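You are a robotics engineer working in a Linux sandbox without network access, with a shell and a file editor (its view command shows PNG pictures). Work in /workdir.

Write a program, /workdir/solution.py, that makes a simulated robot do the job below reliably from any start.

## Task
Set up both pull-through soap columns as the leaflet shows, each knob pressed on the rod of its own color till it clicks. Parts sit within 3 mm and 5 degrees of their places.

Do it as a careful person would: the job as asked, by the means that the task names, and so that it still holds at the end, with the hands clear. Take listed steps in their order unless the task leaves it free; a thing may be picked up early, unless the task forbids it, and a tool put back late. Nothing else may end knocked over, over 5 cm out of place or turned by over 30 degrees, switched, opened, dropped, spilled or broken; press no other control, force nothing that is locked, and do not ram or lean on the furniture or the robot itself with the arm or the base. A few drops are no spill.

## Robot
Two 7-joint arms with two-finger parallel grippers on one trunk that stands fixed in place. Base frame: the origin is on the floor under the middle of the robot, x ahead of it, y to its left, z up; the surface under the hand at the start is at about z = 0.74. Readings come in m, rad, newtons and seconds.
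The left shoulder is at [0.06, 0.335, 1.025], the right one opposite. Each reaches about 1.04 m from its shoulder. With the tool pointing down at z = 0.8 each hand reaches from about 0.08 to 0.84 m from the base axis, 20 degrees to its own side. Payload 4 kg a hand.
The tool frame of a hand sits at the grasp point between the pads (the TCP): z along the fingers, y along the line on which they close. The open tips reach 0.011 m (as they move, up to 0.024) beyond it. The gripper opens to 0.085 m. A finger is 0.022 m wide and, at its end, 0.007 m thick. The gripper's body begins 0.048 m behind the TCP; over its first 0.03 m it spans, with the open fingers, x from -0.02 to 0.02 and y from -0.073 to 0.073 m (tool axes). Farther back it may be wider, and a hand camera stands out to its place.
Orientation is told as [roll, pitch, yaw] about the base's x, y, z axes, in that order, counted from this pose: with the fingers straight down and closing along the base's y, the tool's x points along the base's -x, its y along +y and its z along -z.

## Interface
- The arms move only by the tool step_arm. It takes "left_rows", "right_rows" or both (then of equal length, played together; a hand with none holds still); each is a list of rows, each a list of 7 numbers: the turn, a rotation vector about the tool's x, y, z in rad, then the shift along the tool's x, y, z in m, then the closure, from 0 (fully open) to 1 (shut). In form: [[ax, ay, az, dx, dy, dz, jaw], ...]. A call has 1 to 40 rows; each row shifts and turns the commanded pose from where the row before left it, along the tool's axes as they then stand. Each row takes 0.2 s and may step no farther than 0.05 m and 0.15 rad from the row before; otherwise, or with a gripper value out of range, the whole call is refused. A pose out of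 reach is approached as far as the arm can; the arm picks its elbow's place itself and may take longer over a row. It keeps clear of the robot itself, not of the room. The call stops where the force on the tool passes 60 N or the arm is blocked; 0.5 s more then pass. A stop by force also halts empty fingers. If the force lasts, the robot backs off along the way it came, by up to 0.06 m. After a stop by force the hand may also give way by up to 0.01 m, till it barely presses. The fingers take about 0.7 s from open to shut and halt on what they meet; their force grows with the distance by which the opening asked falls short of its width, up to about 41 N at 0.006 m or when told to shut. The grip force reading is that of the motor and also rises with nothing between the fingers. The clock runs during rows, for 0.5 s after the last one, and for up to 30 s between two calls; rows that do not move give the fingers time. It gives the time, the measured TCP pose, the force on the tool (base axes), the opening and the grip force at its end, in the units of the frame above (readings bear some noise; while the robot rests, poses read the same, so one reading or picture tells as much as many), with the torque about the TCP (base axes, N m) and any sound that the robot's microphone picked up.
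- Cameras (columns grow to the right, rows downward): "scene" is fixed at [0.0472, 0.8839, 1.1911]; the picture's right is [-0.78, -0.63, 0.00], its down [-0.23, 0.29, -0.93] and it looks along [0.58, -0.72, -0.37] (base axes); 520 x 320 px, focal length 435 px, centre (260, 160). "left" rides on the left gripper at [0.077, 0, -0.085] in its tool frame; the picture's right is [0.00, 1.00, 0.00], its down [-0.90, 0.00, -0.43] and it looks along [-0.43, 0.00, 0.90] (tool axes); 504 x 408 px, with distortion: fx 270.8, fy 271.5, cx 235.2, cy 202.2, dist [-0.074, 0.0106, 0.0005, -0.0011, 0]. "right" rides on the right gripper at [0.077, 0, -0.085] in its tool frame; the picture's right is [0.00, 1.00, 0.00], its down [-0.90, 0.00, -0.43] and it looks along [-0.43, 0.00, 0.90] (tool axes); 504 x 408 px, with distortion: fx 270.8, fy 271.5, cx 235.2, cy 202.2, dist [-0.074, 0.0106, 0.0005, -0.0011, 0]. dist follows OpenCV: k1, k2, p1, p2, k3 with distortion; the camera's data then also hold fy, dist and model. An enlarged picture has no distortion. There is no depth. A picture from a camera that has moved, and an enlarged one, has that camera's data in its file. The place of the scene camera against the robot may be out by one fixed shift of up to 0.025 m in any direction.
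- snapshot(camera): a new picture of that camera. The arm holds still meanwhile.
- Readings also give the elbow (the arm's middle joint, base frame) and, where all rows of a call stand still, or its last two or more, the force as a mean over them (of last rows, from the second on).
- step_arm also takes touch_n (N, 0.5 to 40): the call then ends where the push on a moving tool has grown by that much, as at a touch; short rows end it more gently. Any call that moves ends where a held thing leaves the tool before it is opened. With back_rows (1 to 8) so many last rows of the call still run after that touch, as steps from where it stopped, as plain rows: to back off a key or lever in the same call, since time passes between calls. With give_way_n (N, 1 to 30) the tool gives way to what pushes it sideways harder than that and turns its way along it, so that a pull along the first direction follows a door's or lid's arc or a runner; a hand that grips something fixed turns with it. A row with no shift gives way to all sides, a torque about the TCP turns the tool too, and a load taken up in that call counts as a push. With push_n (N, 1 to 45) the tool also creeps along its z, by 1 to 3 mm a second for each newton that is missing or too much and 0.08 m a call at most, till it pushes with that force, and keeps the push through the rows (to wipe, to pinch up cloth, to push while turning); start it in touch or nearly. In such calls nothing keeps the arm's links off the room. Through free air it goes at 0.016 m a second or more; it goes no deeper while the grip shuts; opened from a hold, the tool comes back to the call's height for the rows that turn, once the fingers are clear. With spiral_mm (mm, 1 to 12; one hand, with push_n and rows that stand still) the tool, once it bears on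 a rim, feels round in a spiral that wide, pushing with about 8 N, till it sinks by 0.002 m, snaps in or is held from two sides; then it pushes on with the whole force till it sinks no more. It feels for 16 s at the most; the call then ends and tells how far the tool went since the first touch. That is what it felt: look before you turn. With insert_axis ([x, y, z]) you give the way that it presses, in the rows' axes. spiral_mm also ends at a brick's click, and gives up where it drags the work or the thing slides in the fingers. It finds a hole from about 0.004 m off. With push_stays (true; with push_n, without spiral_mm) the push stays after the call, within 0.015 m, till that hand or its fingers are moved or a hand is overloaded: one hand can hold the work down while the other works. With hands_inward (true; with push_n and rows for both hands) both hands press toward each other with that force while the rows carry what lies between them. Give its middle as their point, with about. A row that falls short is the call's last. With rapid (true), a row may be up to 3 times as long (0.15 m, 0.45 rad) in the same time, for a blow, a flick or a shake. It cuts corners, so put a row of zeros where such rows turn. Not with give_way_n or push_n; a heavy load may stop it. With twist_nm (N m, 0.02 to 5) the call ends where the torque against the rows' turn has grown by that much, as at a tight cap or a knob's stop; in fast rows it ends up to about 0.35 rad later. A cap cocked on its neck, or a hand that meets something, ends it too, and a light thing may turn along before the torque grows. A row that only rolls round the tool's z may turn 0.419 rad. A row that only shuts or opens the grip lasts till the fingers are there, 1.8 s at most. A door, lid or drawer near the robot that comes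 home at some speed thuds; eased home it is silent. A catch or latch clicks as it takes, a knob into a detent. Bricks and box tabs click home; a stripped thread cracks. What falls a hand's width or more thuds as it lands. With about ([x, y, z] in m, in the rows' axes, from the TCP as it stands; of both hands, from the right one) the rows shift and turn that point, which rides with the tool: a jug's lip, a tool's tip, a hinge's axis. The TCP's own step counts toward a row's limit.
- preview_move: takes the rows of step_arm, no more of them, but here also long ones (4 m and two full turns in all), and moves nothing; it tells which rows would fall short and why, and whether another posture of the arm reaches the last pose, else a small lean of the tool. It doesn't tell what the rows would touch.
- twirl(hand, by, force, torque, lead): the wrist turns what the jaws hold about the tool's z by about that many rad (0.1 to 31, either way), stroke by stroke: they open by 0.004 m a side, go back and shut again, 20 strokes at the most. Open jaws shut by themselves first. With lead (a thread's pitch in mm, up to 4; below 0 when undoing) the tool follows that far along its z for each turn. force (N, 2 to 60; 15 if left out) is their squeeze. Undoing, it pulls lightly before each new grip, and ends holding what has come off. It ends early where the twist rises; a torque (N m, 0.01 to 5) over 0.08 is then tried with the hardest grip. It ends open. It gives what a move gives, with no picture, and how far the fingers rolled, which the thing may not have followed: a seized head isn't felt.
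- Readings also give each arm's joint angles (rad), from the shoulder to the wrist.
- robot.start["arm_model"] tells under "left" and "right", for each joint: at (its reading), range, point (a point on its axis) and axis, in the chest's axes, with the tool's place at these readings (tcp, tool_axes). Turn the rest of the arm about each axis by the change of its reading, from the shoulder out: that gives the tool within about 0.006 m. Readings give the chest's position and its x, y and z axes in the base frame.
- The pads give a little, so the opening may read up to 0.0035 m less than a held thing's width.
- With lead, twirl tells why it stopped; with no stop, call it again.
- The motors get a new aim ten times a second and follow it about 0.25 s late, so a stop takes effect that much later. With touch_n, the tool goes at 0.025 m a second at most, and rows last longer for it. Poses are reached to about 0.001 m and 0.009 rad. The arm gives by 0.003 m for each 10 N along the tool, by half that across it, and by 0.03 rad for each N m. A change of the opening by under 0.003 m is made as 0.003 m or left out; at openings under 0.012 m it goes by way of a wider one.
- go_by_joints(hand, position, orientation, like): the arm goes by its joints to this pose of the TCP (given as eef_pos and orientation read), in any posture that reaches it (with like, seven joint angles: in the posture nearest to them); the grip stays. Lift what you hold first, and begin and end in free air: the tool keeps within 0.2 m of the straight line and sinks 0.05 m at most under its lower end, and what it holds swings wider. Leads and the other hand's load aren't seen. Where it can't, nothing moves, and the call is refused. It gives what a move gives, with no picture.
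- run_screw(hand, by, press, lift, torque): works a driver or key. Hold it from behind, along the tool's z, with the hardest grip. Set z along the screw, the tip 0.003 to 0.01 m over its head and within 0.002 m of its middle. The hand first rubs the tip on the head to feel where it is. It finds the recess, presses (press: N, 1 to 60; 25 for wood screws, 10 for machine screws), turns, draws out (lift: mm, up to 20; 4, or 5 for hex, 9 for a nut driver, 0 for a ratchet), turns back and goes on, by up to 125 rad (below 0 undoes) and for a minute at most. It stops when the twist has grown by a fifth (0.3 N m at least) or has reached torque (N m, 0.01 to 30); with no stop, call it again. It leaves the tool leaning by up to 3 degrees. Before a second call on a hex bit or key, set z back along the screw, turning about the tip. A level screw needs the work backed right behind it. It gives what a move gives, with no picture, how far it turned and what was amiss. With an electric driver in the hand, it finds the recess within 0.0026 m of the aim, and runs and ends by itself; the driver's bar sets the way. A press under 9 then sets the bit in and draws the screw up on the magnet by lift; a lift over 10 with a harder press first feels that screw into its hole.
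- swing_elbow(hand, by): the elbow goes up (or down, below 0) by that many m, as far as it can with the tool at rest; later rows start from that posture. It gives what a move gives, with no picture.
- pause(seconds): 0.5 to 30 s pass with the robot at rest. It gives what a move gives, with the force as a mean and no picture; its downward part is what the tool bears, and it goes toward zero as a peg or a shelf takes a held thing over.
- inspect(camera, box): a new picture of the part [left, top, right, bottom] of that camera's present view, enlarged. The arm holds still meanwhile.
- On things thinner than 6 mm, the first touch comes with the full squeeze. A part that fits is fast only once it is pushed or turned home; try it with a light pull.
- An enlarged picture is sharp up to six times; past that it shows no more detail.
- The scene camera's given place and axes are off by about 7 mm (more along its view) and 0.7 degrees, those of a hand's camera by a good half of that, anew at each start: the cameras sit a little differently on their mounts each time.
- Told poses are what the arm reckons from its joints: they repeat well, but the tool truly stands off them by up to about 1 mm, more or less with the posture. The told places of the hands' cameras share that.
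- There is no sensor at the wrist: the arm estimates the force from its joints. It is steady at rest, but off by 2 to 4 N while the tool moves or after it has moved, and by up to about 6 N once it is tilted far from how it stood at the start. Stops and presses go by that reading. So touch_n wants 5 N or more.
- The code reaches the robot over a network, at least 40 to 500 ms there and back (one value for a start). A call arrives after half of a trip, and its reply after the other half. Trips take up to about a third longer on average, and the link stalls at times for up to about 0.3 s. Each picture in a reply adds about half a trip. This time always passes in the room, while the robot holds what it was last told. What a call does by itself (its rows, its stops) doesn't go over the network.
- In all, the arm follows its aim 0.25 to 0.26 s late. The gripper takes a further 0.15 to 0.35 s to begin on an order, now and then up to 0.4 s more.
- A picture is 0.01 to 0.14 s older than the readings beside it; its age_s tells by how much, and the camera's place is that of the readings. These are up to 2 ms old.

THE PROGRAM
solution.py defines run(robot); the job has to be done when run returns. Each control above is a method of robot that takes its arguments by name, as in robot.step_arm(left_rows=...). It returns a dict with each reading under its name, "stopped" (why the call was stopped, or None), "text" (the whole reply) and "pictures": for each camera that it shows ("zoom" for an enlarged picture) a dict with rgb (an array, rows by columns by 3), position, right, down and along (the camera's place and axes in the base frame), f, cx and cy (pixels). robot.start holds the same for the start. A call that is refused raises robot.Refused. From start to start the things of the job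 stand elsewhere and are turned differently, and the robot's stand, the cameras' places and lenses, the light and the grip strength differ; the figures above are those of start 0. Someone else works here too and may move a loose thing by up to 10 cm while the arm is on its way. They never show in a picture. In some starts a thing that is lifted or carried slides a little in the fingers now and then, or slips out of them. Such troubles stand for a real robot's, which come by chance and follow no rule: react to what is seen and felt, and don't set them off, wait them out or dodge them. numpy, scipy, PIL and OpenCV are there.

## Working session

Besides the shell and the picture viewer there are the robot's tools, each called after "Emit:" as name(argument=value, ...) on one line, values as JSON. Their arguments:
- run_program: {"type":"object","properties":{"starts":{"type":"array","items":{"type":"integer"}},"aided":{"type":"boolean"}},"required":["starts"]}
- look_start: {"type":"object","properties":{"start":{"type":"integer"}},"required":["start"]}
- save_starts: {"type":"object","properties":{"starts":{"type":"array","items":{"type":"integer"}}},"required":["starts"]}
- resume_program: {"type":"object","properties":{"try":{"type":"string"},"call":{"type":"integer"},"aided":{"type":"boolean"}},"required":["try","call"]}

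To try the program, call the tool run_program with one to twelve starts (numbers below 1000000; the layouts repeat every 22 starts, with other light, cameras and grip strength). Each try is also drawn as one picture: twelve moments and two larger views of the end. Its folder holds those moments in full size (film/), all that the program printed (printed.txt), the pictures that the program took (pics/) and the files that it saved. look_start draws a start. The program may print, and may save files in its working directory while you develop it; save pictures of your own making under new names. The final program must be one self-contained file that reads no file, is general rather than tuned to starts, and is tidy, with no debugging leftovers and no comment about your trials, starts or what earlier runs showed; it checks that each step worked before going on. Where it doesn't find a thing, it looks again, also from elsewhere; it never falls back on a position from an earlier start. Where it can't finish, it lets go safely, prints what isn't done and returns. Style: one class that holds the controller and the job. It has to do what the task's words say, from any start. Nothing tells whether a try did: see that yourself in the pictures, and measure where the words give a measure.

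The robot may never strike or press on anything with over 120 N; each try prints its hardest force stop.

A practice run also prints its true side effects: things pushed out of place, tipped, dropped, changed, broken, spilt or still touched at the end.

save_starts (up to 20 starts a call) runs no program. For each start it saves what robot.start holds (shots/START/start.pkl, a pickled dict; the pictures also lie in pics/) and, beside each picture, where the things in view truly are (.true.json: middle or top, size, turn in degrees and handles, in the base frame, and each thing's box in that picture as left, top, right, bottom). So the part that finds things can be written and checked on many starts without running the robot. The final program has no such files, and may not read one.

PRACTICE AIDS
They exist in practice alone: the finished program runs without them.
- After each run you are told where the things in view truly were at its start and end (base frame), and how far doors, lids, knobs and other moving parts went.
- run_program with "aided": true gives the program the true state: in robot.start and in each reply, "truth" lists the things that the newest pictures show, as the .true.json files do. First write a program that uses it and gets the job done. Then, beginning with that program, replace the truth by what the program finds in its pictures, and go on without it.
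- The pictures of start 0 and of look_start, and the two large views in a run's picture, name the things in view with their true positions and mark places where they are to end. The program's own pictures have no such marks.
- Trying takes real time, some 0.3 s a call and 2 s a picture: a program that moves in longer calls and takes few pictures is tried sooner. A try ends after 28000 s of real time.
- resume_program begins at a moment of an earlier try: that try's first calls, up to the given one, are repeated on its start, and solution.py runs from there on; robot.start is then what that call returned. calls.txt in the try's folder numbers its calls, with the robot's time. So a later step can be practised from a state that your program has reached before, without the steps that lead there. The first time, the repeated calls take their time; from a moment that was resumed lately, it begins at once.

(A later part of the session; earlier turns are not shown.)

```bash
cd /workdir && sed -n 1,420p src/b_job.py
```

```text
# ---------------------------------------------------------------- the arms and the room that they need

DOWN = np.diag([-1.0, 1.0, -1.0])
FULL_OPENING = 0.085
CRUISE = TABLE + 0.19  # an empty hand travels no lower than this, above whatever may have been moved
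SURVEY_HEIGHT = TABLE + 0.29
WRIST_SOLIDS = [disc(42, -175, -95), disc(47, -330, -175), block(34, 22, -120, -72, x=73),
                block(26, 45, -185, -140, x=66), block(11, 25, -135, -88, x=-51)]


def tool_pose(state):
    """The pose for a state (x, y, z, lean about x, lean about y, heading)."""
    return frame(rotation([*state[3:5], 0]) @ rotation(UP * state[5]) @ DOWN, state[:3])


def bearing(arm, point):
    return np.arctan2(point[1] - arm.shoulder[1], point[0] - arm.shoulder[0])


def tool_state(arm, pose, roll=2.7):
    """The state for a pose, with the heading counted so that the wrist's roll is near the given one."""
    lean, outward = swing(-UP, pose[:3, 2]), bearing(arm, apply(pose, -0.309 * UP))
    heading = heading_of(rotation(-lean) @ pose[:3, :3] @ DOWN)
    middle = outward + arm.side * roll
    return np.array([*pose[:3, 3], *lean[:2], middle + wrapped(heading - middle)])


def strain(arm, pose):
    """How near the pose brings the arm to its limits: 0 is easy and 1 is out of reach."""
    upper, fore = 0.4208, 0.3143
    wrist = apply(pose, -0.309 * UP) - arm.shoulder
    distance = np.linalg.norm(wrist)
    slope = np.arcsin(wrist[2] / distance) - np.arccos(np.clip((fore ** 2 + distance ** 2 - upper ** 2) / (2 * fore * distance), -1, 1))
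    bend = np.arccos(np.clip((np.cos(slope) * unit(wrist * [1, 1, 0]) + np.sin(slope) * UP) @ pose[:3, 2], -1, 1))
    return max(ramp(distance, 0.68, 0.727), ramp(distance, 0.30, 0.255), ramp(bend, 1.8, 2.0))


def roll_of(arm, pose):
    return arm.side * (tool_state(arm, pose)[5] - bearing(arm, apply(pose, -0.309 * UP)))


@functools.lru_cache
def hand_cloud(*openings):
    """Points on the fingertips and on the rest of the hand at these openings, in the tool's frame."""
    fingers = [model(finger_solids(opening)).solids for opening in openings]
    return (surface(np.vstack([solids[:2] for solids in fingers]), 4 * MM),
            surface(np.vstack([solids[2:] for solids in fingers] + [model(WRIST_SOLIDS).solids]), 15 * MM))


def relief(things):
    """Height maps of the things, widened by 2, 8 and 16 mm."""
    heights = np.full(PLAN_SIZE, TABLE, np.float32)
    pieces = [apply(thing.pose, corners(solid)) for thing in things for solid in thing.shape.solids]
    for piece in sorted(pieces, key=lambda piece: piece[:, 2].max()):
        cv2.fillConvexPoly(heights, cv2.convexHull(np.rint(to_cells(piece)[:, ::-1]).astype(np.int32)), piece[:, 2].max())
    tight, loose, wide = (cv2.dilate(heights, cv2.getStructuringElement(cv2.MORPH_ELLIPSE, (size, size))) for size in (3, 9, 17))
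    return Record(tight=tight, loose=loose, wide=wide)


def clearance(poses, cloud, heights):
    """For each pose, the least height of the cloud's points over the map."""
    poses = np.asarray(poses)
    points = cloud @ poses[:, :3, :3].transpose(0, 2, 1) + poses[:, None, :3, 3]
    cells = np.clip(np.rint(to_cells(points)).astype(int), 0, np.array(PLAN_SIZE) - 1)
    return (points[..., 2] - heights[cells[..., 0], cells[..., 1]]).min(1)


def crowding(poses, openings, ground, least):
    """For each pose, a cost for how little room the hand has; infinite where it does not fit."""
    tips, rest = hand_cloud(*openings)
    fits = (clearance(poses, tips, ground.tight) > least) & (clearance(poses, rest, ground.loose) > 3 * MM)
    cost = 0.6 * (clearance(poses, tips, ground.loose) < least) + 0.4 * (clearance(poses, rest, ground.wide) < 8 * MM)
    return np.where(fits, cost, np.inf)


def route(arm, start, end, cloud, ground, floor):
    """Three legs (up, across and down) between two states that keep the cloud off everything, or None."""
    span = (end - start)[:2]
    is_short = np.linalg.norm(span) < 0.06 and np.abs(end - start)[3:].max() < 0.4
    heights, margin = (ground.loose, 5 * MM) if is_short else (ground.wide, 14 * MM)
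    share = np.linspace(0, 1, 4 + int(np.linalg.norm(span) / 0.01 + np.abs(end - start)[3:].max() / 0.1))
    options = []
    for bend in (0,) if is_short else (0, -0.07, 0.07, -0.14, 0.14):
        line = start + share[:, None] * (end - start)
        line[:, :2] += bend * np.sin(np.pi * share)[:, None] * unit(span[::-1] * [-1, 1])
        lack = margin - clearance([tool_pose(state) for state in line], cloud, heights)
        height = max([0 if is_short else floor, *(line[:, 2] + lack)[lack > 0]])
        line[:, 2] = np.interp(share, (0, 1), np.maximum((start[2], end[2]), height))
        if all(strain(arm, tool_pose(state)) < 1 for state in line[2::3]):
            options.append((line[:, 2].mean() + 0.25 * abs(bend), [np.array([start, line[0]]), line, np.array([line[-1], end])]))
    return min(options, key=lambda option: option[0])[1] if options else None


def paced(states, shift, turn):
    """Poses along the states, eased at both ends, at most that shift and that turn apart."""
    steps = np.diff(states, axis=0)
    effort = np.r_[0, np.cumsum(np.maximum(np.linalg.norm(steps[:, :3], axis=1) / shift,
                                           (np.linalg.norm(steps[:, 3:5], axis=1) + abs(steps[:, 5])) / turn))]
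    if effort[-1] < 1e-3:
        return []
    share = np.linspace(0, 1, int(1.3 * effort[-1]) + 2)[1:]
    share -= 0.3 * np.sin(2 * np.pi * share) / (2 * np.pi)
    return [tool_pose(np.array([np.interp(at * effort[-1], effort, column) for column in states.T])) for at in share]


def straight(start, end, shift):
    """Poses on the straight line to the end, at most that shift apart."""
    turn, way = rotation_vector(end[:3, :3] @ start[:3, :3].T), end[:3, 3] - start[:3, 3]
    count = 1 + int(max(np.linalg.norm(way) / shift, np.linalg.norm(turn) / 0.1))
    return [nudged(start, np.r_[way, turn] * (index + 1) / count, start[:3, 3]) for index in range(count)]


def as_rows(start, poses, jaw):
    steps = [inverse(before) @ after for before, after in zip([start, *poses], poses)]
    return [[*map(float, rotation_vector(step[:3, :3])), *map(float, step[:3, 3]), float(jaw)] for step in steps]


def apart(one, other):
    """The distance and the angle between two poses."""
    return np.linalg.norm(one[:3, 3] - other[:3, 3]), np.linalg.norm(rotation_vector(one[:3, :3] @ other[:3, :3].T))


# ---------------------------------------------------------------- the job

# In mm. width: between the pads; tips, top: the lowest and the highest place for the pads on the standing part;
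# waist: where the lying part is gripped. Over the stand's foot, seat: where the part's foot ends;
# entries: where it first meets a hole or a pin, and of which part; aside: a step back to see past the held part.
HANDLING = {
    'cup': Record(width=59.4, tips=9, top=20, waist=12, seat=17, entries=[(24, None)], aside=0),
    'yoke': Record(width=24.1, tips=1.8, top=9, waist=5, seat=66, entries=[(75, None)], aside=0),
    'tube': Record(width=51.6, tips=66, top=90, waist=66, seat=21, entries=[(75, 'yoke'), (37, 'cup')], aside=0),
    'rod': Record(width=8, tips=101, top=126, waist=62, seat=21, entries=[(111, 'tube')], aside=30),
    'guide': Record(width=56, tips=3.5, top=15, waist=10, seat=105, entries=[(147, 'rod'), (111, 'tube')], aside=45),
    'knob': Record(width=25, tips=5, top=17, waist=13, seat=137, entries=[(147, 'rod')], aside=20),
}
POCKET = 64 * MM

# The leaflet's order: (part, colour, pocket), where pocket 1 is the left one.
ORDER = [('cup', 'orange', -1), ('cup', 'orange', 1), ('yoke', 'black', 0), ('tube', None, 1), ('tube', None, -1),
         ('rod', 'teal', -1), ('rod', 'pink', 1), ('guide', 'white', 1), ('guide', 'white', -1),
         ('knob', 'teal', -1), ('knob', 'pink', 1)]

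# How far a pose may be off: sideways, in height, in tilt and in heading.
DOUBT = {'leaflet': (0.012, 0.002, 0.004, 0.05), 'stand': (0.006, 0.001, 0.002, 0.05),
         'board': (0.008, 0.0003, 0.001, 0.05), 'ring': (0.003, 0.0005, 0.001, 0.01)}
LOOSE_DOUBT = (0.004, 0.003, 0.13, 0.06)
SEATED_DOUBT = (0.0015, 0.0006, 0.008, 0.02)
FOUND, CONVINCING = 0.38, 0.62  # matches at which a thing counts as seen, and as seen beyond doubt


def is_lying(pose):
    return tilt_of(pose) > 0.9


def grips(part):
    """Ways to hold the part, as (cost, the tool's pose in the part's frame, the opening before the grip)."""
    facts, options = HANDLING[part.kind], []
    width = facts.width * MM
    leans = (50, 58, 66, 90) if is_lying(part.pose) else (0, 12, 22, 30)
    for lean, sign, higher, room in itertools.product(np.radians(leans), (1, -1), (0, 2, 4), (17, 9)):
        if (lean or sign > 0) and (higher < 3 or part.kind != 'yoke'):
            axes = rotation([0, sign * lean, 0]) @ DOWN
            if is_lying(part.pose):
                height, depth = facts.waist, (12 if part.kind == 'tube' else 4.5) - higher / 2
            else:
                tips = facts.tips + higher + 11 * np.sin(lean)
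                height = max(tips, (tips + facts.top) / 2)
                depth = (height - tips) / np.cos(lean)
            origin = UP * height * MM + axes[:, 2] * (depth * MM - fingertip(width))
            options.append((2.5 * lean + 0.25 * higher + 0.7 * (room < 10), frame(axes, origin), width + room * MM))
    return sorted(options, key=lambda option: option[0])


def spun(pose, hold, tool, count):
    """The tool's poses for a part at that pose, turned about its axis; the first is the one nearest to the tool."""
    if is_lying(pose):
        first = np.arctan2(pose[2, 1], pose[2, 0])
    elif count > 2:
        wanted = pose[:3, :3].T @ tool[:3, 1]
        first = np.arctan2(wanted[1], wanted[0]) - np.arctan2(hold[1, 1], hold[0, 1])
    else:
        first = 0
    return [pose @ frame(rotation(UP * (first + index * 2 * np.pi / count))) @ hold for index in range(count)]


def approach_of(pose):
    return UP if is_lying(pose) else pose[:3, 2]


class ColumnSetup:
    """Drives the arms, keeps track of the things on the table and works through the leaflet."""

    def __init__(self, robot):
        self.robot, self.readings, self.heard = robot, dict(robot.start), ''
        self.arms = [self.new_arm('left', 1), self.new_arm('right', -1)]
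        self.leaflet, self.stand = new_thing('leaflet', 'white'), new_thing('stand', 'brown')
        self.steps = [Record(kind=kind, colour=colour, pocket=pocket, part=None, done=False, failures=0)
                      for kind, colour, pocket in ORDER]
        parts = [new_thing(kind, colour) for kind, colour, _ in ORDER]
        self.things = [self.leaflet, self.stand, *(new_thing('board', 'tan') for _ in range(2)),
                       *(part for part in parts if part.colour), *(new_thing('ring', 'brown') for _ in range(2)),
                       *(part for part in parts if not part.colour)]
        self.table, self.surveys = None, 0

    def new_arm(self, name, side):
        arm = Record(name=name, side=side, shoulder=np.array([0.06, 0.335 * side, 1.025]), lens=self.readings['pictures'][name],
                     mount=None, gray=None, jaw=0.0, load=None, hold=None, goal=None, heading=0.0, is_parked=False)
        arm.aim = self.tool(arm)
        arm.camera = inverse(arm.aim) @ new_view(arm.lens, name, []).told
        return arm

    # ------------------------------------------------------------ moving

    def tool(self, arm):
        axes = Rotation.from_euler('xyz', self.readings[arm.name + '_orientation']).as_matrix() @ DOWN
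        return frame(axes, self.readings[arm.name + '_eef_pos'])

    def opening(self, arm):
        return float(np.clip(self.readings[arm.name + '_width'], 0, FULL_OPENING))

    def state(self, arm):
        return tool_state(arm, arm.aim, 2.9 - self.readings[arm.name + '_joint angles'][6])

    def drive(self, arm, poses, **options):
        """Plays the poses and keeps track of the commanded pose. Returns why it stopped early, if it did."""
        arm.is_parked = False
        for first in range(0, len(poses), 40):
            batch = poses[first:first + 40]
            reply = self.robot.step_arm(**{arm.name + '_rows': as_rows(arm.aim, batch, arm.jaw)}, **options)
            self.readings.update(reply)
            self.heard += reply['text']
            tool, aim = self.tool(arm), batch[-1]
            distance, angle = apart(tool, aim)
            shift = (tool - aim)[:3, 3] * (1 if reply['stopped'] or distance > 2.5 * MM else 0.25)
            turn = rotation_vector(tool[:3, :3] @ aim[:3, :3].T) * (1 if angle > 0.04 else 0.2)
            arm.aim = nudged(aim, np.r_[shift, turn], aim[:3, 3])
            if arm.load:
                arm.load.pose = tool @ inverse(arm.hold)
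                self.check_load(arm, reply['stopped'])
            if reply['stopped'] or distance > 0.015 or angle > 0.1:
                return reply['stopped'] or 'the pose is out of reach'
        return None

    def check_load(self, arm, was_stopped):
        if was_stopped and 'as was asked' not in was_stopped:
            self.readings.update(self.robot.pause(seconds=1.0))
        if not self.is_gripping(arm, arm.load):
            part, arm.load = arm.load, None
            part.pose = None
            raise RuntimeError(f'the {part.kind} slipped out of the {arm.name} hand')

    def is_gripping(self, arm, part):
        return -4.5 < self.opening(arm) / MM - HANDLING[part.kind].width < 2.5

    def set_opening(self, arm, opening):
        arm.jaw = float(np.clip(1 - opening / FULL_OPENING, 0, 1))

    def cloud(self, arm, openings, load=None, hold=None):
        tips, rest = hand_cloud(*(round(opening, 3) for opening in openings))
        carried = [apply(inverse(hold), surface(load.shape.solids, 8 * MM))] if load else []
        return np.vstack([tips[::3], rest, *carried])

    def move(self, arm, goal, floor=CRUISE):
        """Takes the hand to the goal, over and around whatever is in the way."""
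        openings = [self.opening(arm)] + ([] if arm.load else [FULL_OPENING * (1 - arm.jaw)])
        cloud, ground = self.cloud(arm, openings, arm.load, arm.hold), relief(self.others())
        legs = route(arm, self.state(arm), tool_state(arm, goal), cloud, ground, 0 if arm.load else floor)
        if legs is None:
            raise RuntimeError(f'there is no free way for the {arm.name} hand')
        poses = []
        for leg in legs:
            part = paced(leg, 0.035 if arm.load else 0.045, 0.14)
            poses += part + part[-1:]
        stopped = self.drive(arm, poses or [goal])
        if stopped:
            raise RuntimeError(f'the {arm.name} hand was stopped: {stopped}')
        if apart(self.tool(arm), goal)[0] > 2.5 * MM:
            self.drive(arm, straight(arm.aim, goal, 0.01) + [goal])

    def slide(self, arm, shift, step=0.02):
        return self.drive(arm, straight(arm.aim, shifted(arm.aim, shift), step))

    def park(self, arm):
        if not arm.is_parked:
            if not arm.load:
                self.set_opening(arm, FULL_OPENING)
            self.move(arm, tool_pose([0.35, 0.45 * arm.side, SURVEY_HEIGHT + 0.02, 0, 0, 0.85 * arm.side]),
                      CRUISE if self.surveys else SURVEY_HEIGHT)
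            arm.is_parked = True

    def take_turn(self, arm):
        for other in self.arms:
            if other is not arm:
                self.park(other)

    def can_follow(self, arm, goals):
        """Whether the robot itself expects to reach these poses one after the other."""
        states = [self.state(arm)] + [tool_state(arm, goal) for goal in goals]
        poses = [pose for leg in zip(states, states[1:]) for pose in paced(np.array(leg), 0.6, 1.4)]
        try:
            return 'every row is in reach' in self.robot.preview_move(**{arm.name + '_rows': as_rows(arm.aim, poses, arm.jaw)})['text']
        except self.robot.Refused:
            return True

    # ------------------------------------------------------------ looking

    def others(self, thing=None):
        """The things that stand on the table at known places, but for this one."""
        return [other for other in self.things
                if other is not thing and other.pose is not None and all(other is not arm.load for arm in self.arms)]

    def look(self, arm, around=(), margin=0.012, box=None):
        """A picture from the hand's camera: the whole view, or enlarged around these things."""
        tool, lens = self.tool(arm), arm.lens
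        size = np.array(lens['rgb'].shape[1::-1])
        if around:
            local = apply(inverse(tool @ arm.camera), np.vstack([apply(thing.pose, thing.shape.hull) for thing in around]))
            rays = np.clip(local[:, :2] / np.maximum(local[:, 2:], 0.02), -1.2, 1.2)
            pixels = lens['f'] * rays * (1 + lens['dist'][0] * (rays ** 2).sum(1))[:, None] + [lens['cx'], lens['cy']]
            extent = np.ptp(pixels, axis=0) + 2 * margin * lens['f'] / max(0.05, local[:, 2].min())
            extent = size * np.clip((extent / size).max(), 0.2, 1)
            corner = np.clip((pixels.min(0) + pixels.max(0) - extent) / 2, 0, size - extent)
            box = [*corner, *(corner + extent)]
        picture = self.robot.inspect(camera=arm.name, box=[int(edge) for edge in box or [0, 0, *size]])['pictures']['zoom']
        blockers = [new_thing('hand', None, tool, model(finger_solids(self.opening(arm))))]
        view = new_view(picture, arm.name, blockers + ([moved(arm.load, arm.load.pose)] if arm.load else []))
        self.calibrate_view(arm, view)
        return view

    @staticmethod
    def calibrate_view(arm, view):
        view.gray, view.camera = arm.gray, view.told if arm.mount is None else view.told @ arm.mount

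    def adopt(self, thing, found):
        """Takes over a fitted pose; what sits on the stand goes along with it."""
        pose = found.pose
        if thing is self.stand:
            wanted = np.pi / 2 if thing.pose is None else heading_of(thing.pose)
            if abs(wrapped(heading_of(pose) - wanted)) > np.pi / 2:
                pose = pose @ frame(rotation(UP * np.pi))
            for step in self.steps:
                if step.done:
                    step.part.pose = pose @ inverse(thing.pose) @ step.part.pose
        elif thing.kind in ('tube', 'yoke') and tilt_of(pose) > 2.2:
            pose = pose @ frame(rotation([np.pi, 0, 0]), 2 * thing.shape.centre)
        thing.pose, thing.match = pose, found.match

    def sightings(self, thing, views, others, ways):
        """Fits of the thing at the likeliest places in the views, the best first."""
        views, fits = [unexplained(view, [self.table, *others]) for view in views], []
        wide = views if thing.kind == 'tube' else [view for view in views if view.f < 300] or views
        for way in ways:
            for pose in candidates(thing, attitudes(thing.kind, way), wide, self.table, 5 if thing.kind == 'tube' else 3):
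                guess = moved(thing, pose)
                fits.append(fit(guess, clearest(guess, views, others, 3), others, DOUBT.get(thing.kind, LOOSE_DOUBT)))
        return sorted((found for found in fits if found.match > FOUND and self.is_possible(found, others)),
                      key=lambda found: -found.evidence)

    def is_possible(self, thing, others):
        """Whether the part would rest on something, outside of its like."""
        if thing.kind not in PARTS:
            return True
        hull = apply(thing.pose, thing.shape.hull)
        below = clearance([np.eye(4)], hull, relief(others).loose)[0]
        return (hull[:, 2].min() > TABLE - 6 * MM and below < 8 * MM and lies_over(self.table, centre_of(thing))
                and all(gap(thing, other) > 0.03 for other in others if other.kind == thing.kind))

    def find(self, thing, views):
        """Searches the views for the thing, however it rests. Returns the best fit, or None."""
        others = self.others(thing)
        fits = self.sightings(thing, views, others, ['upright'])
        if thing.kind in PARTS and not (fits and fits[0].match > (0.5 if thing.kind == 'tube' else CONVINCING)):
            ways = {'yoke': [], 'tube': ['lying'], 'rod': ['lying'], 'knob': []}.get(thing.kind, ['inverted', 'lying'])
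            fits += self.sightings(thing, views, others, ways)
        return max(fits, key=lambda found: found.evidence, default=None)

    def survey(self):
        """Looks over the whole table with both hands and finds every thing that is not on the stand."""
        views, shift = {}, 0.035 * np.array([(0, 0), (1, 1), (-1, -1), (1, -1), (-1, 1)][self.surveys % 5])
        for arm in self.arms:
            self.take_turn(arm)
            if not arm.load:
                self.set_opening(arm, FULL_OPENING)
            views[arm.name] = []
            for x, y in np.array([(0.42, 0.16), (0.62, 0.18), (0.61, 0.38), (0.38, 0.37)]) + shift:
                place = [x, y * arm.side, SURVEY_HEIGHT]
                self.move(arm, tool_pose([*place, 0, 0, bearing(arm, place) + 0.4 * arm.side]), SURVEY_HEIGHT)
                views[arm.name] += [self.look(arm, box=box) for box in (None, (0, 30, 280, 257), (200, 30, 480, 257))]
            if arm.gray is None:
                arm.gray = table_gray(views[arm.name])
        self.surveys += 1
        for arm in self.arms[::-1]:
            for view in views[arm.name]:
                self.calibrate_view(arm, view)
        self.table = table_top(sum(views.values(), []))
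        for arm in self.arms[::-1]:
            if arm.mount is None:
                self.place_things([self.leaflet, self.stand], sum(views.values(), []), keep=True)
                views[arm.name] += self.calibrate(arm)
                for view in views[arm.name]:
                    self.calibrate_view(arm, view)
        busy = [arm.load for arm in self.arms] + [step.part for step in self.steps if step.done]
        things, views = [thing for thing in self.things if all(thing is not other for other in busy)], sum(views.values(), [])
        self.table, checked = table_top(views), []
        for _ in range(3):
            self.place_things(things, views)
            things = [thing for thing in things if thing.kind in PARTS and (thing.pose is None or thing.match < CONVINCING - 0.1)]
            unsure = [thing for thing in things if thing.pose is not None and all(gap(thing, other) > 0.02 for other in checked)]
            if not unsure:
                break
            for thing in unsure:
                checked.append(moved(thing, thing.pose))
                views += self.look_down_on(centre_of(thing))

    def look_down_on(self, point):
        """Pictures of the place from straight above, by the nearer hand."""
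        arm = self.arms[int(point[1] < 0)]
        spot = new_thing('spot', None, frame(origin=point), model([disc(45, -20, 45)]))
```

```bash
cd /workdir && sed -n 421,900p src/b_job.py
```

```text
        for share in (0, 0.15, 0.3):
            place = [*(point[:2] + share * (np.array([0.45, 0.2 * arm.side]) - point[:2])), CRUISE + 0.02]
            pose = tool_pose([*place, 0, 0, bearing(arm, place) + 0.6 * arm.side])
            if strain(arm, pose) < 0.9:
                self.take_turn(arm)
                self.move(arm, pose)
                return [self.look(arm, [spot])]
        return []

    def place_things(self, things, views, keep=False):
        """Confirms the things that are where they were, then searches for the rest."""
        missing = []
        for thing in things:
            if thing.pose is not None and not keep:
                others = self.others(thing)
                guess = moved(thing, thing.pose if thing.kind in PARTS else levelled(thing.pose))
                found = fit(guess, clearest(guess, views, others, 3), others, DOUBT.get(thing.kind, LOOSE_DOUBT))
                if found.match > FOUND + 0.1:
                    self.adopt(thing, found)
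                    continue
            if thing.pose is None or not keep:
                missing.append(thing)
        for thing in missing:
            if thing.kind in PARTS:
                thing.pose = None
        for thing in missing:
            found = self.find(thing, views)
            if found:
                self.adopt(thing, found)

    def calibrate(self, arm):
        """Finds how the camera sits on the hand, from views of the stand from all sides."""
        if self.stand.pose is None:
            raise RuntimeError('the stand was not found')
        self.take_turn(arm)
        centre, ground, views = centre_of(self.stand), relief(self.others()), []
        outward = bearing(arm, centre)
        for roll, out, across in ((0.45, 0.0, 0.0), (1.8, 0.3, 0.0), (3.3, 0.45, 0.0), (4.7, 0.15, 0.25)):
            for distance, more in itertools.product((0.30, 0.34, 0.38), (0, 0.15, 0.3)):
                lean = rotation(UP * outward) @ [across * arm.side, -out - more, 0]
                pose = tool_pose([0, 0, 0, *lean[:2], outward + arm.side * roll])
                pose = shifted(pose, centre - apply(pose @ arm.camera, UP * distance))
                if (pose[2, 3] > CRUISE - 0.01 and strain(arm, pose) < 0.9
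                        and clearance([pose], hand_cloud(FULL_OPENING)[1], ground.wide)[0] > 0.025 and self.can_follow(arm, [pose])):
                    self.move(arm, pose)
                    views.append(self.look(arm, [self.stand], 0.025))
                    break
        fits = [(fit(self.stand, [view], [self.leaflet] * (self.leaflet.pose is not None), (0.007, 0.007, 0.01, 0.05)), view) for view in views]
        fits = [(found, trace(found, view, [])) for found, view in fits if found.match > CONVINCING]
        if len(fits) < 3:
            self.stand.pose = None
            raise RuntimeError('the stand was not seen well enough to calibrate on')
        arm.mount, self.stand.pose = mount_correction(self.stand, fits)
        return views

    def refresh(self, view, skip=None):
        """Follows up any loose thing that the view should show and does not."""
        seated = [step.part for step in self.steps if step.done]
        for thing in self.others(skip):
            if thing.kind in PARTS and all(thing is not part for part in seated):
                others = self.others(thing)
                part = trace(thing, view, others)
                if part and part.share > 0.5 and fit(thing, [view], others, LOOSE_DOUBT).match < FOUND:
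                    found = self.find(thing, [view])
                    if found and found.match > FOUND + 0.1 and gap(found, thing) < 0.14:
                        self.adopt(thing, found)

    def measure(self, part, views):
        """The best fit of a loose part near its known place."""
        others = self.others(part)
        best = fit(part, views, others, LOOSE_DOUBT)
        if best.match < CONVINCING + 0.1 or part.kind == 'knob':
            best = max([best] + [fit(guess, views, others, LOOSE_DOUBT) for guess in other_attitudes(part)],
                       key=lambda found: found.evidence)
        if tilt_of(best.pose) < 0.7:
            rest = settled(best, [other for other in others if other.kind == 'board'])
            rest = fit(rest, views, others, (0.002, 0.001, 0.004 + 0.1 * tilt_of(rest.pose), 0.03))
            if rest.match > best.match - 0.08:
                return rest
        return best

    def locate(self, arm, part):
        """Finds the part from above, also where someone has moved it."""
        whole, close = self.look(arm), self.look(arm, [part], 0.02)
        self.refresh(whole, part)
        found = self.measure(part, [close])
        if found.match < FOUND + 0.05:
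            found = self.find(part, [whole])
        if not found:
            part.pose = None
            raise RuntimeError(f'the {part.kind} is no longer where it was')
        self.adopt(part, found)

    def locate_stand(self, view):
        others = self.others(self.stand)
        found = fit(moved(self.stand, levelled(self.stand.pose)), [view], others, (0.003, 0.001, 0.002, 0.02))
        if found.match < FOUND + 0.1:
            seated = [step.part for step in self.steps if step.done]
            loose = [other for other in others if all(other is not part for part in seated)]
            fits = self.sightings(self.stand, [view], loose, ['upright'])
            if not fits:
                self.is_lost = True
                raise RuntimeError('the stand is no longer where it was')
            found = fits[0]
        self.adopt(self.stand, found)

    def measure_load(self, arm):
        """Finds how the part sits in the fingers."""
        part, tool = arm.load, self.tool(arm)
        view = self.look(arm, [part], 0.012)
        view.blockers = view.blockers[:1]
        guess = moved(part, part.pose)
        guess.colour = None if part.colour in ('white', 'black') else part.colour
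        doubt = (0.002, 0.002, 0.04, 0.03)
        best = fit(guess, [view], [], doubt)
        if best.match < CONVINCING:
            grip = apply(tool, UP * (fingertip(self.opening(arm)) - 6 * MM))
            slips = [nudged(guess.pose, np.r_[-UP * drop, tool[:3, 1] * angle], grip)
                     for angle in (-0.36, -0.24, -0.12, 0, 0.12, 0.24, 0.36) for drop in (0, 5 * MM, 10 * MM)]
            best = max([best] + [fit(moved(guess, pose), [view], [], doubt) for pose in slips], key=lambda found: found.evidence)
        if best.match > FOUND:
            part.pose, arm.hold = best.pose, inverse(best.pose) @ tool

    # ------------------------------------------------------------ planning

    def seat(self, step):
        return self.stand.pose @ frame(origin=(step.pocket * POCKET, 0, HANDLING[step.kind].seat * MM))

    def free_spots(self, part):
        """Places on the boards where the part can stand, those nearest to both arms first."""
        ground, cloud = relief(self.others(part)), surface(part.shape.solids, 6 * MM)
        spots = [frame(origin=point) for board in self.others() if board.kind == 'board'
                 for point in apply(levelled(board.pose), lattice(np.linspace(-72, 72, 7), np.linspace(-117, 117, 11), [6]) * MM)]
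        room = clearance(spots, cloud + UP * MM, cv2.dilate(ground.wide, np.ones((9, 9))))
        chosen = []
        for spot in sorted(itertools.compress(spots, room > 0), key=lambda spot: np.hypot(spot[0, 3] - 0.45, spot[1, 3])
                           + 2 * abs(spot[1, 3] - part.pose[1, 3]) * (spot[1, 3] * part.pose[1, 3] < 0)):
            if all(apart(spot, other)[0] > 0.06 for other in chosen):
                chosen.append(spot)
        return [Record(pose=spot, rise=0.02, step=None) for spot in chosen[:4]]

    def seat_goal(self, step):
        facts = HANDLING[step.kind]
        return Record(pose=self.seat(step), rise=(facts.entries[0][0] - facts.seat + 16) * MM, step=step)

    def pose_costs(self, arm, poses, room, ceiling):
        """The cost of working at each pose, given the cost of the room there; the arm must also reach the ceiling."""
        costs = np.array(room, float)
        for index in np.nonzero(np.isfinite(costs))[0]:
            pose = poses[index]
            roll, effort = roll_of(arm, pose), max(strain(arm, shifted(pose, UP * rise)) for rise in (0, max(0, ceiling - pose[2, 3])))
            usable = effort < 1 and 0.3 < roll < 5.15
            costs[index] += 1.2 * effort ** 2 + 0.6 * tilt_of(pose @ frame(DOWN)) + 0.3 * ramp(roll, 0.6, 0.3) if usable else np.inf
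        return costs

    def placings(self, arm, part, hold, goal, ground, least):
        """The tool's poses that put the part at the goal, and their costs."""
        width = HANDLING[part.kind].width * MM
        poses = spun(goal.pose, hold, arm.aim, 24 if part.shape.is_round else 2)
        room = crowding(poses, (width, width + 12 * MM), ground, least)
        return poses, self.pose_costs(arm, poses, room, max(CRUISE, poses[0][2, 3] + goal.rise))

    def plans(self, part, goals):
        """Ways to take the part to one of the goals, the cheapest first."""
        ground, width, plans = relief(self.others(part)), HANDLING[part.kind].width * MM, []
        for cost, hold, opening in grips(part):
            if len(plans) >= 6 and cost > sorted(plan.cost for plan in plans)[5]:
                break
            for arm in self.arms:
                picks = spun(part.pose, hold, arm.aim, 24 if part.shape.is_round and not is_lying(part.pose) else 2)
                room = np.maximum(*(crowding([shifted(pick, approach_of(part.pose) * rise) for pick in picks],
                                             (width, opening), ground, 1.0 * MM) for rise in (0, 0.03)))
                pick_costs = self.pose_costs(arm, picks, room, CRUISE)
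                if not np.isfinite(pick_costs).any():
                    continue
                headings = np.array([tool_state(arm, pick)[5] for pick in picks])
                pick_costs += abs(headings - self.state(arm)[5]) * (0.5 if apart(arm.aim, picks[0])[0] < 0.2 else 0.08)
                for goal in goals:
                    places, place_costs = self.placings(arm, part, hold, goal, ground, 0.5 * MM)
                    turns = abs(headings[:, None] - [tool_state(arm, place)[5] for place in places])
                    costs = cost + pick_costs[:, None] + place_costs + 0.1 * turns + 0.5 * (arm.side * part.pose[1, 3] < 0)
                    for _ in range(2):
                        first, second = np.unravel_index(costs.argmin(), costs.shape)
                        if np.isfinite(costs[first, second]):
                            plans.append(Record(cost=costs[first, second], arm=arm, pick=picks[first], place=places[second],
                                                opening=opening, goal=goal, hold=hold))
                        costs[abs(headings - headings[first]) < 0.6] = np.inf
        return sorted(plans, key=lambda plan: plan.cost)

    def plan(self, part, step):
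        """How to take the part to its seat or, failing that, to a place where it stands upright in reach of both arms."""
        ground, width = relief(self.others(part)), HANDLING[part.kind].width * MM
        for goals in ([] if is_lying(part.pose) else [self.seat_goal(step)], None):
            for plan in self.plans(part, self.free_spots(part) if goals is None else goals)[:10]:
                arm, above = plan.arm, shifted(plan.place, UP * plan.goal.rise)
                legs = route(arm, tool_state(arm, plan.pick), tool_state(arm, above), self.cloud(arm, [width], part, plan.hold), ground, 0)
                if legs:
                    self.take_turn(arm)
                    way = [shifted(plan.pick, UP * 0.06), plan.pick, tool_pose(legs[1][0]), tool_pose(legs[1][-1]), plan.place]
                    if self.can_follow(arm, way):
                        return plan
        raise RuntimeError(f'no hand can take the {part.kind} from where it is')

    def placing(self, arm, goal):
        """The tool's pose that puts the held part at the goal, as the part now sits in the fingers."""
        poses, costs = self.placings(arm, arm.load, arm.hold, goal, relief(self.others()), -2 * MM)
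        costs += 0.6 * abs(np.array([tool_state(arm, pose)[5] for pose in poses]) - arm.heading)
        if not np.isfinite(costs.min()):
            raise RuntimeError(f'the {arm.load.kind} cannot be put down as it is held')
        arm.heading = tool_state(arm, poses[costs.argmin()])[5]
        return poses[costs.argmin()]

    # ------------------------------------------------------------ handling

    def fetch(self, part, step):
        """Grips the part and lifts it. Returns the arm that holds it."""
        for looks in range(6):
            plan = self.plan(part, step)
            arm, approach = plan.arm, approach_of(part.pose)
            rise = (HANDLING[part.kind].top - HANDLING[part.kind].tips + 22) * MM + (0.02 if is_lying(part.pose) else 0)
            hover = shifted(plan.pick, approach * rise)
            distance, angle = apart(self.tool(arm), hover)
            self.set_opening(arm, plan.opening)
            if looks > 1 and distance < 0.008 and angle < 0.15:
                break
            is_above = looks and np.linalg.norm((self.tool(arm) - hover)[:2, 3]) < 0.06
            self.move(arm, hover if is_above else shifted(hover, UP * max(0.02, CRUISE - hover[2, 3])), 0 if is_above else CRUISE)
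            self.locate(arm, part)
        else:
            raise RuntimeError(f'the {part.kind} was not seen at the same place twice')
        near = shifted(plan.pick, approach * (rise - 0.012))
        self.drive(arm, straight(arm.aim, near, 0.008))
        lag = (self.tool(arm) - arm.aim)[:3, 3]
        late = shifted(plan.pick, approach * 0.004 - lag)
        self.drive(arm, straight(arm.aim, late, 0.005) + straight(late, shifted(plan.pick, -lag), 0.002), touch_n=8)
        if apart(self.tool(arm), plan.pick)[0] > 3.5 * MM:
            raise RuntimeError(f'the fingers met something on their way to the {part.kind}')
        self.set_opening(arm, 0)
        self.drive(arm, [arm.aim])
        if not self.is_gripping(arm, part):
            self.set_opening(arm, plan.opening)
            self.drive(arm, [arm.aim])
            raise RuntimeError(f'the {part.kind} is not in the grip')
        arm.load, arm.hold, arm.goal = part, plan.hold, plan.goal
        arm.heading = tool_state(arm, plan.place)[5]
        self.slide(arm, UP * 0.025, 0.009)
        return arm

    def release(self, arm, rise):
        """Lets go of the load and draws the hand off upward."""
        part, arm.load = arm.load, None
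        self.set_opening(arm, HANDLING[part.kind].width * MM + 12 * MM)
        self.drive(arm, [arm.aim])
        self.slide(arm, UP * rise, 0.015)

    def set_down(self, arm, goal):
        """Stands the load on a free spot."""
        self.move(arm, shifted(self.placing(arm, goal), UP * goal.rise))
        self.measure_load(arm)
        place = self.placing(arm, goal)
        self.move(arm, shifted(place, UP * 0.012))
        self.drive(arm, straight(arm.aim, shifted(place, -UP * 0.004), 0.0015), touch_n=6)
        arm.load.pose = goal.pose
        self.release(arm, 0.06)

    def entries(self, arm, step):
        """The points at which the part's foot meets the parts that take it, the highest first."""
        facts, points = HANDLING[step.kind], []
        for height, kind in facts.entries:
            point = apply(self.stand.pose, [step.pocket * POCKET, 0, height * MM])
            host = next((other for other in self.steps if other.kind == kind and other.pocket in (0, step.pocket)), None)
            if host:
                guess = new_thing('rod top' if kind == 'rod' else kind, None, self.seat(host))
                top = new_thing('top', None, frame(origin=point), model([disc(36 if kind != 'rod' else 14, -25, 0)]))
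                found = fit(guess, [self.look(arm, [top], 0.006)], self.others(host.part), SEATED_DOUBT)
                if found.match > FOUND + 0.1:
                    point[:2] = apply(found.pose, apply(inverse(guess.pose), point))[:2]
            points.append(point)
        return points

    def insert(self, arm, step):
        """Lowers the held part into its seat by sight and by feel, and lets go of it there."""
        part, facts = arm.load, HANDLING[step.kind]
        for _ in range(3):
            goal = self.seat_goal(step)
            above = shifted(self.placing(arm, goal), UP * goal.rise)
            aside = shifted(above, -unit(above[:3, 0] * [1, 1, 0]) * facts.aside * MM)
            is_free = strain(arm, aside) < 1 and clearance([aside], self.cloud(arm, [facts.width * MM], part, arm.hold), relief(self.others()).loose)[0] > 6 * MM
            self.move(arm, aside if is_free else above)
            whole = self.look(arm)
            self.locate_stand(whole)
            self.measure_load(arm)
            if apart(self.seat(step), goal.pose)[0] < 0.01 and apart(self.placing(arm, goal), above)[1] < 0.25:
                break
        entries, goal = self.entries(arm, step), self.seat_goal(step)
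        place = self.placing(arm, goal)

        def tool_at(point, rise):
            return shifted(place, point + UP * rise - goal.pose[:3, 3])

        self.move(arm, tool_at(entries[0], 0.016))
        self.drive(arm, straight(arm.aim, tool_at(entries[0], 0.005), 0.004))
        lag = ((self.tool(arm) - arm.aim) @ inverse(arm.hold))[:3, 3] * [1, 1, 0]
        way = [tool_at(point - lag, rise) for point in entries for rise in (0.004, -0.003)]
        bottom = np.array([*entries[-1][:2], goal.pose[2, 3]]) - lag
        if entries[-1][2] - bottom[2] > 0.01:
            way.append(tool_at(bottom, 0.003))
        way.append(tool_at(bottom, -0.003))
        self.heard = ''
        for force in (8, 12, 16):
            poses = []
            for end in way:
                start = poses[-1] if poses else arm.aim
                if end[2, 3] < start[2, 3]:
                    poses += straight(start, end, 0.0045 if start[2, 3] - end[2, 3] > 0.012 else 0.0015)
            self.drive(arm, poses, touch_n=force)
            if part.pose[2, 3] - goal.pose[2, 3] < 1.5 * MM or step.kind == 'knob' and part.pose[2, 3] < entries[0][2] - 5 * MM:
                break
        else:
            height = part.pose[2, 3]
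            self.slide(arm, UP * (entries[0][2] + 0.016 - height), 0.008)
            raise RuntimeError(f'the {part.kind} stuck {(height - goal.pose[2, 3]) / MM:.0f} mm above its seat')
        if step.kind == 'knob':
            for force in (15, 25):
                if not self.has_clicked():
                    self.drive(arm, straight(arm.aim, shifted(tool_at(bottom, 0), -UP * force * 0.4 * MM), 0.001), touch_n=force)
            self.slide(arm, UP * 0.002)
        self.release(arm, (facts.top - facts.tips + 45) * MM + 0.025 * (step.kind == 'guide'))
        if step.kind == 'knob' and not self.has_clicked():
            self.press(arm, shifted(part.pose, UP * 0.022)[:3, 3])

    def has_clicked(self):
        return 'snap' in self.heard or 'click' in self.heard

    def press(self, arm, point):
        """Presses down on that point with the shut fingers."""
        self.set_opening(arm, 0)
        touch = frame(arm.aim[:3, :3], point - arm.aim[:3, 2] * fingertip(0))
        self.drive(arm, straight(arm.aim, shifted(touch, UP * 0.03), 0.01))
        self.drive(arm, straight(arm.aim, shifted(touch, UP * 0.012), 0.005))
        self.drive(arm, straight(arm.aim, shifted(touch, -UP * 0.022), 0.001), touch_n=38)
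        self.slide(arm, UP * 0.045, 0.01)
        self.set_opening(arm, 0.04)
        self.drive(arm, [arm.aim])

    def confirm(self, arm, step):
        """Looks whether the part sits in its place."""
        part = step.part
        whole = self.look(arm)
        part.pose = self.seat(step)
        self.locate_stand(whole)
        self.refresh(whole, part)
        seat = part.pose = self.seat(step)
        view = self.look(arm, [part], 0.01)
        guess = moved(part, seat)
        guess.colour = None
        found = fit(guess, [view], self.others(part), (0.0015, 0.002, 0.02, 0.02))
        off = np.linalg.norm(apply(found.pose, UP * HANDLING[step.kind].top * MM) - apply(seat, UP * HANDLING[step.kind].top * MM))
        if found.match < FOUND or off > 4.5 * MM or tilt_of(found.pose) > np.radians(5):
            raise RuntimeError(f'the {part.kind} does not sit in its place')
        part.pose, step.done = found.pose, True

    def advance(self, step):
        """Takes the step's part one move further: to its seat, or to a better place to start from."""
        arm = next((arm for arm in self.arms if arm.load), None)
        if not arm:
            seated = [other.part for other in self.steps if other.done]
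            parts = [thing for thing in self.things if (thing.kind, thing.colour) == (step.kind, step.colour)
                     and all(thing is not other for other in seated)]
            if self.stand.pose is None or any(thing.pose is None for thing in self.things if thing.kind in PARTS):
                self.survey()
            parts = [part for part in parts if part.pose is not None]
            if not parts:
                raise RuntimeError(f'the {step.kind} was not found')
            step.part = max(parts, key=lambda part: step.pocket * part.pose[1, 3])
            arm = self.fetch(step.part, step)
        if arm.goal.step:
            self.insert(arm, step)
            self.confirm(arm, step)
        else:
            self.set_down(arm, arm.goal)

    def back_off(self):
        """Draws each empty hand straight up from whatever it is near."""
        for arm in self.arms:
            if not arm.load and arm.aim[2, 3] < CRUISE:
                self.slide(arm, UP * min(0.08, CRUISE - arm.aim[2, 3]), 0.015)

    def run(self):
        for step in self.steps:
            while not step.done and step.failures < 4:
                try:
                    self.advance(step)
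                except (RuntimeError, self.robot.Refused) as trouble:
                    step.failures += 1
                    self.back_off()
            if not step.done:
                break
        for arm in self.arms:
            self.park(arm)
        print('Not done:', ' '.join(step.kind for step in self.steps if not step.done))


def run(robot):
    ColumnSetup(robot).run()
```

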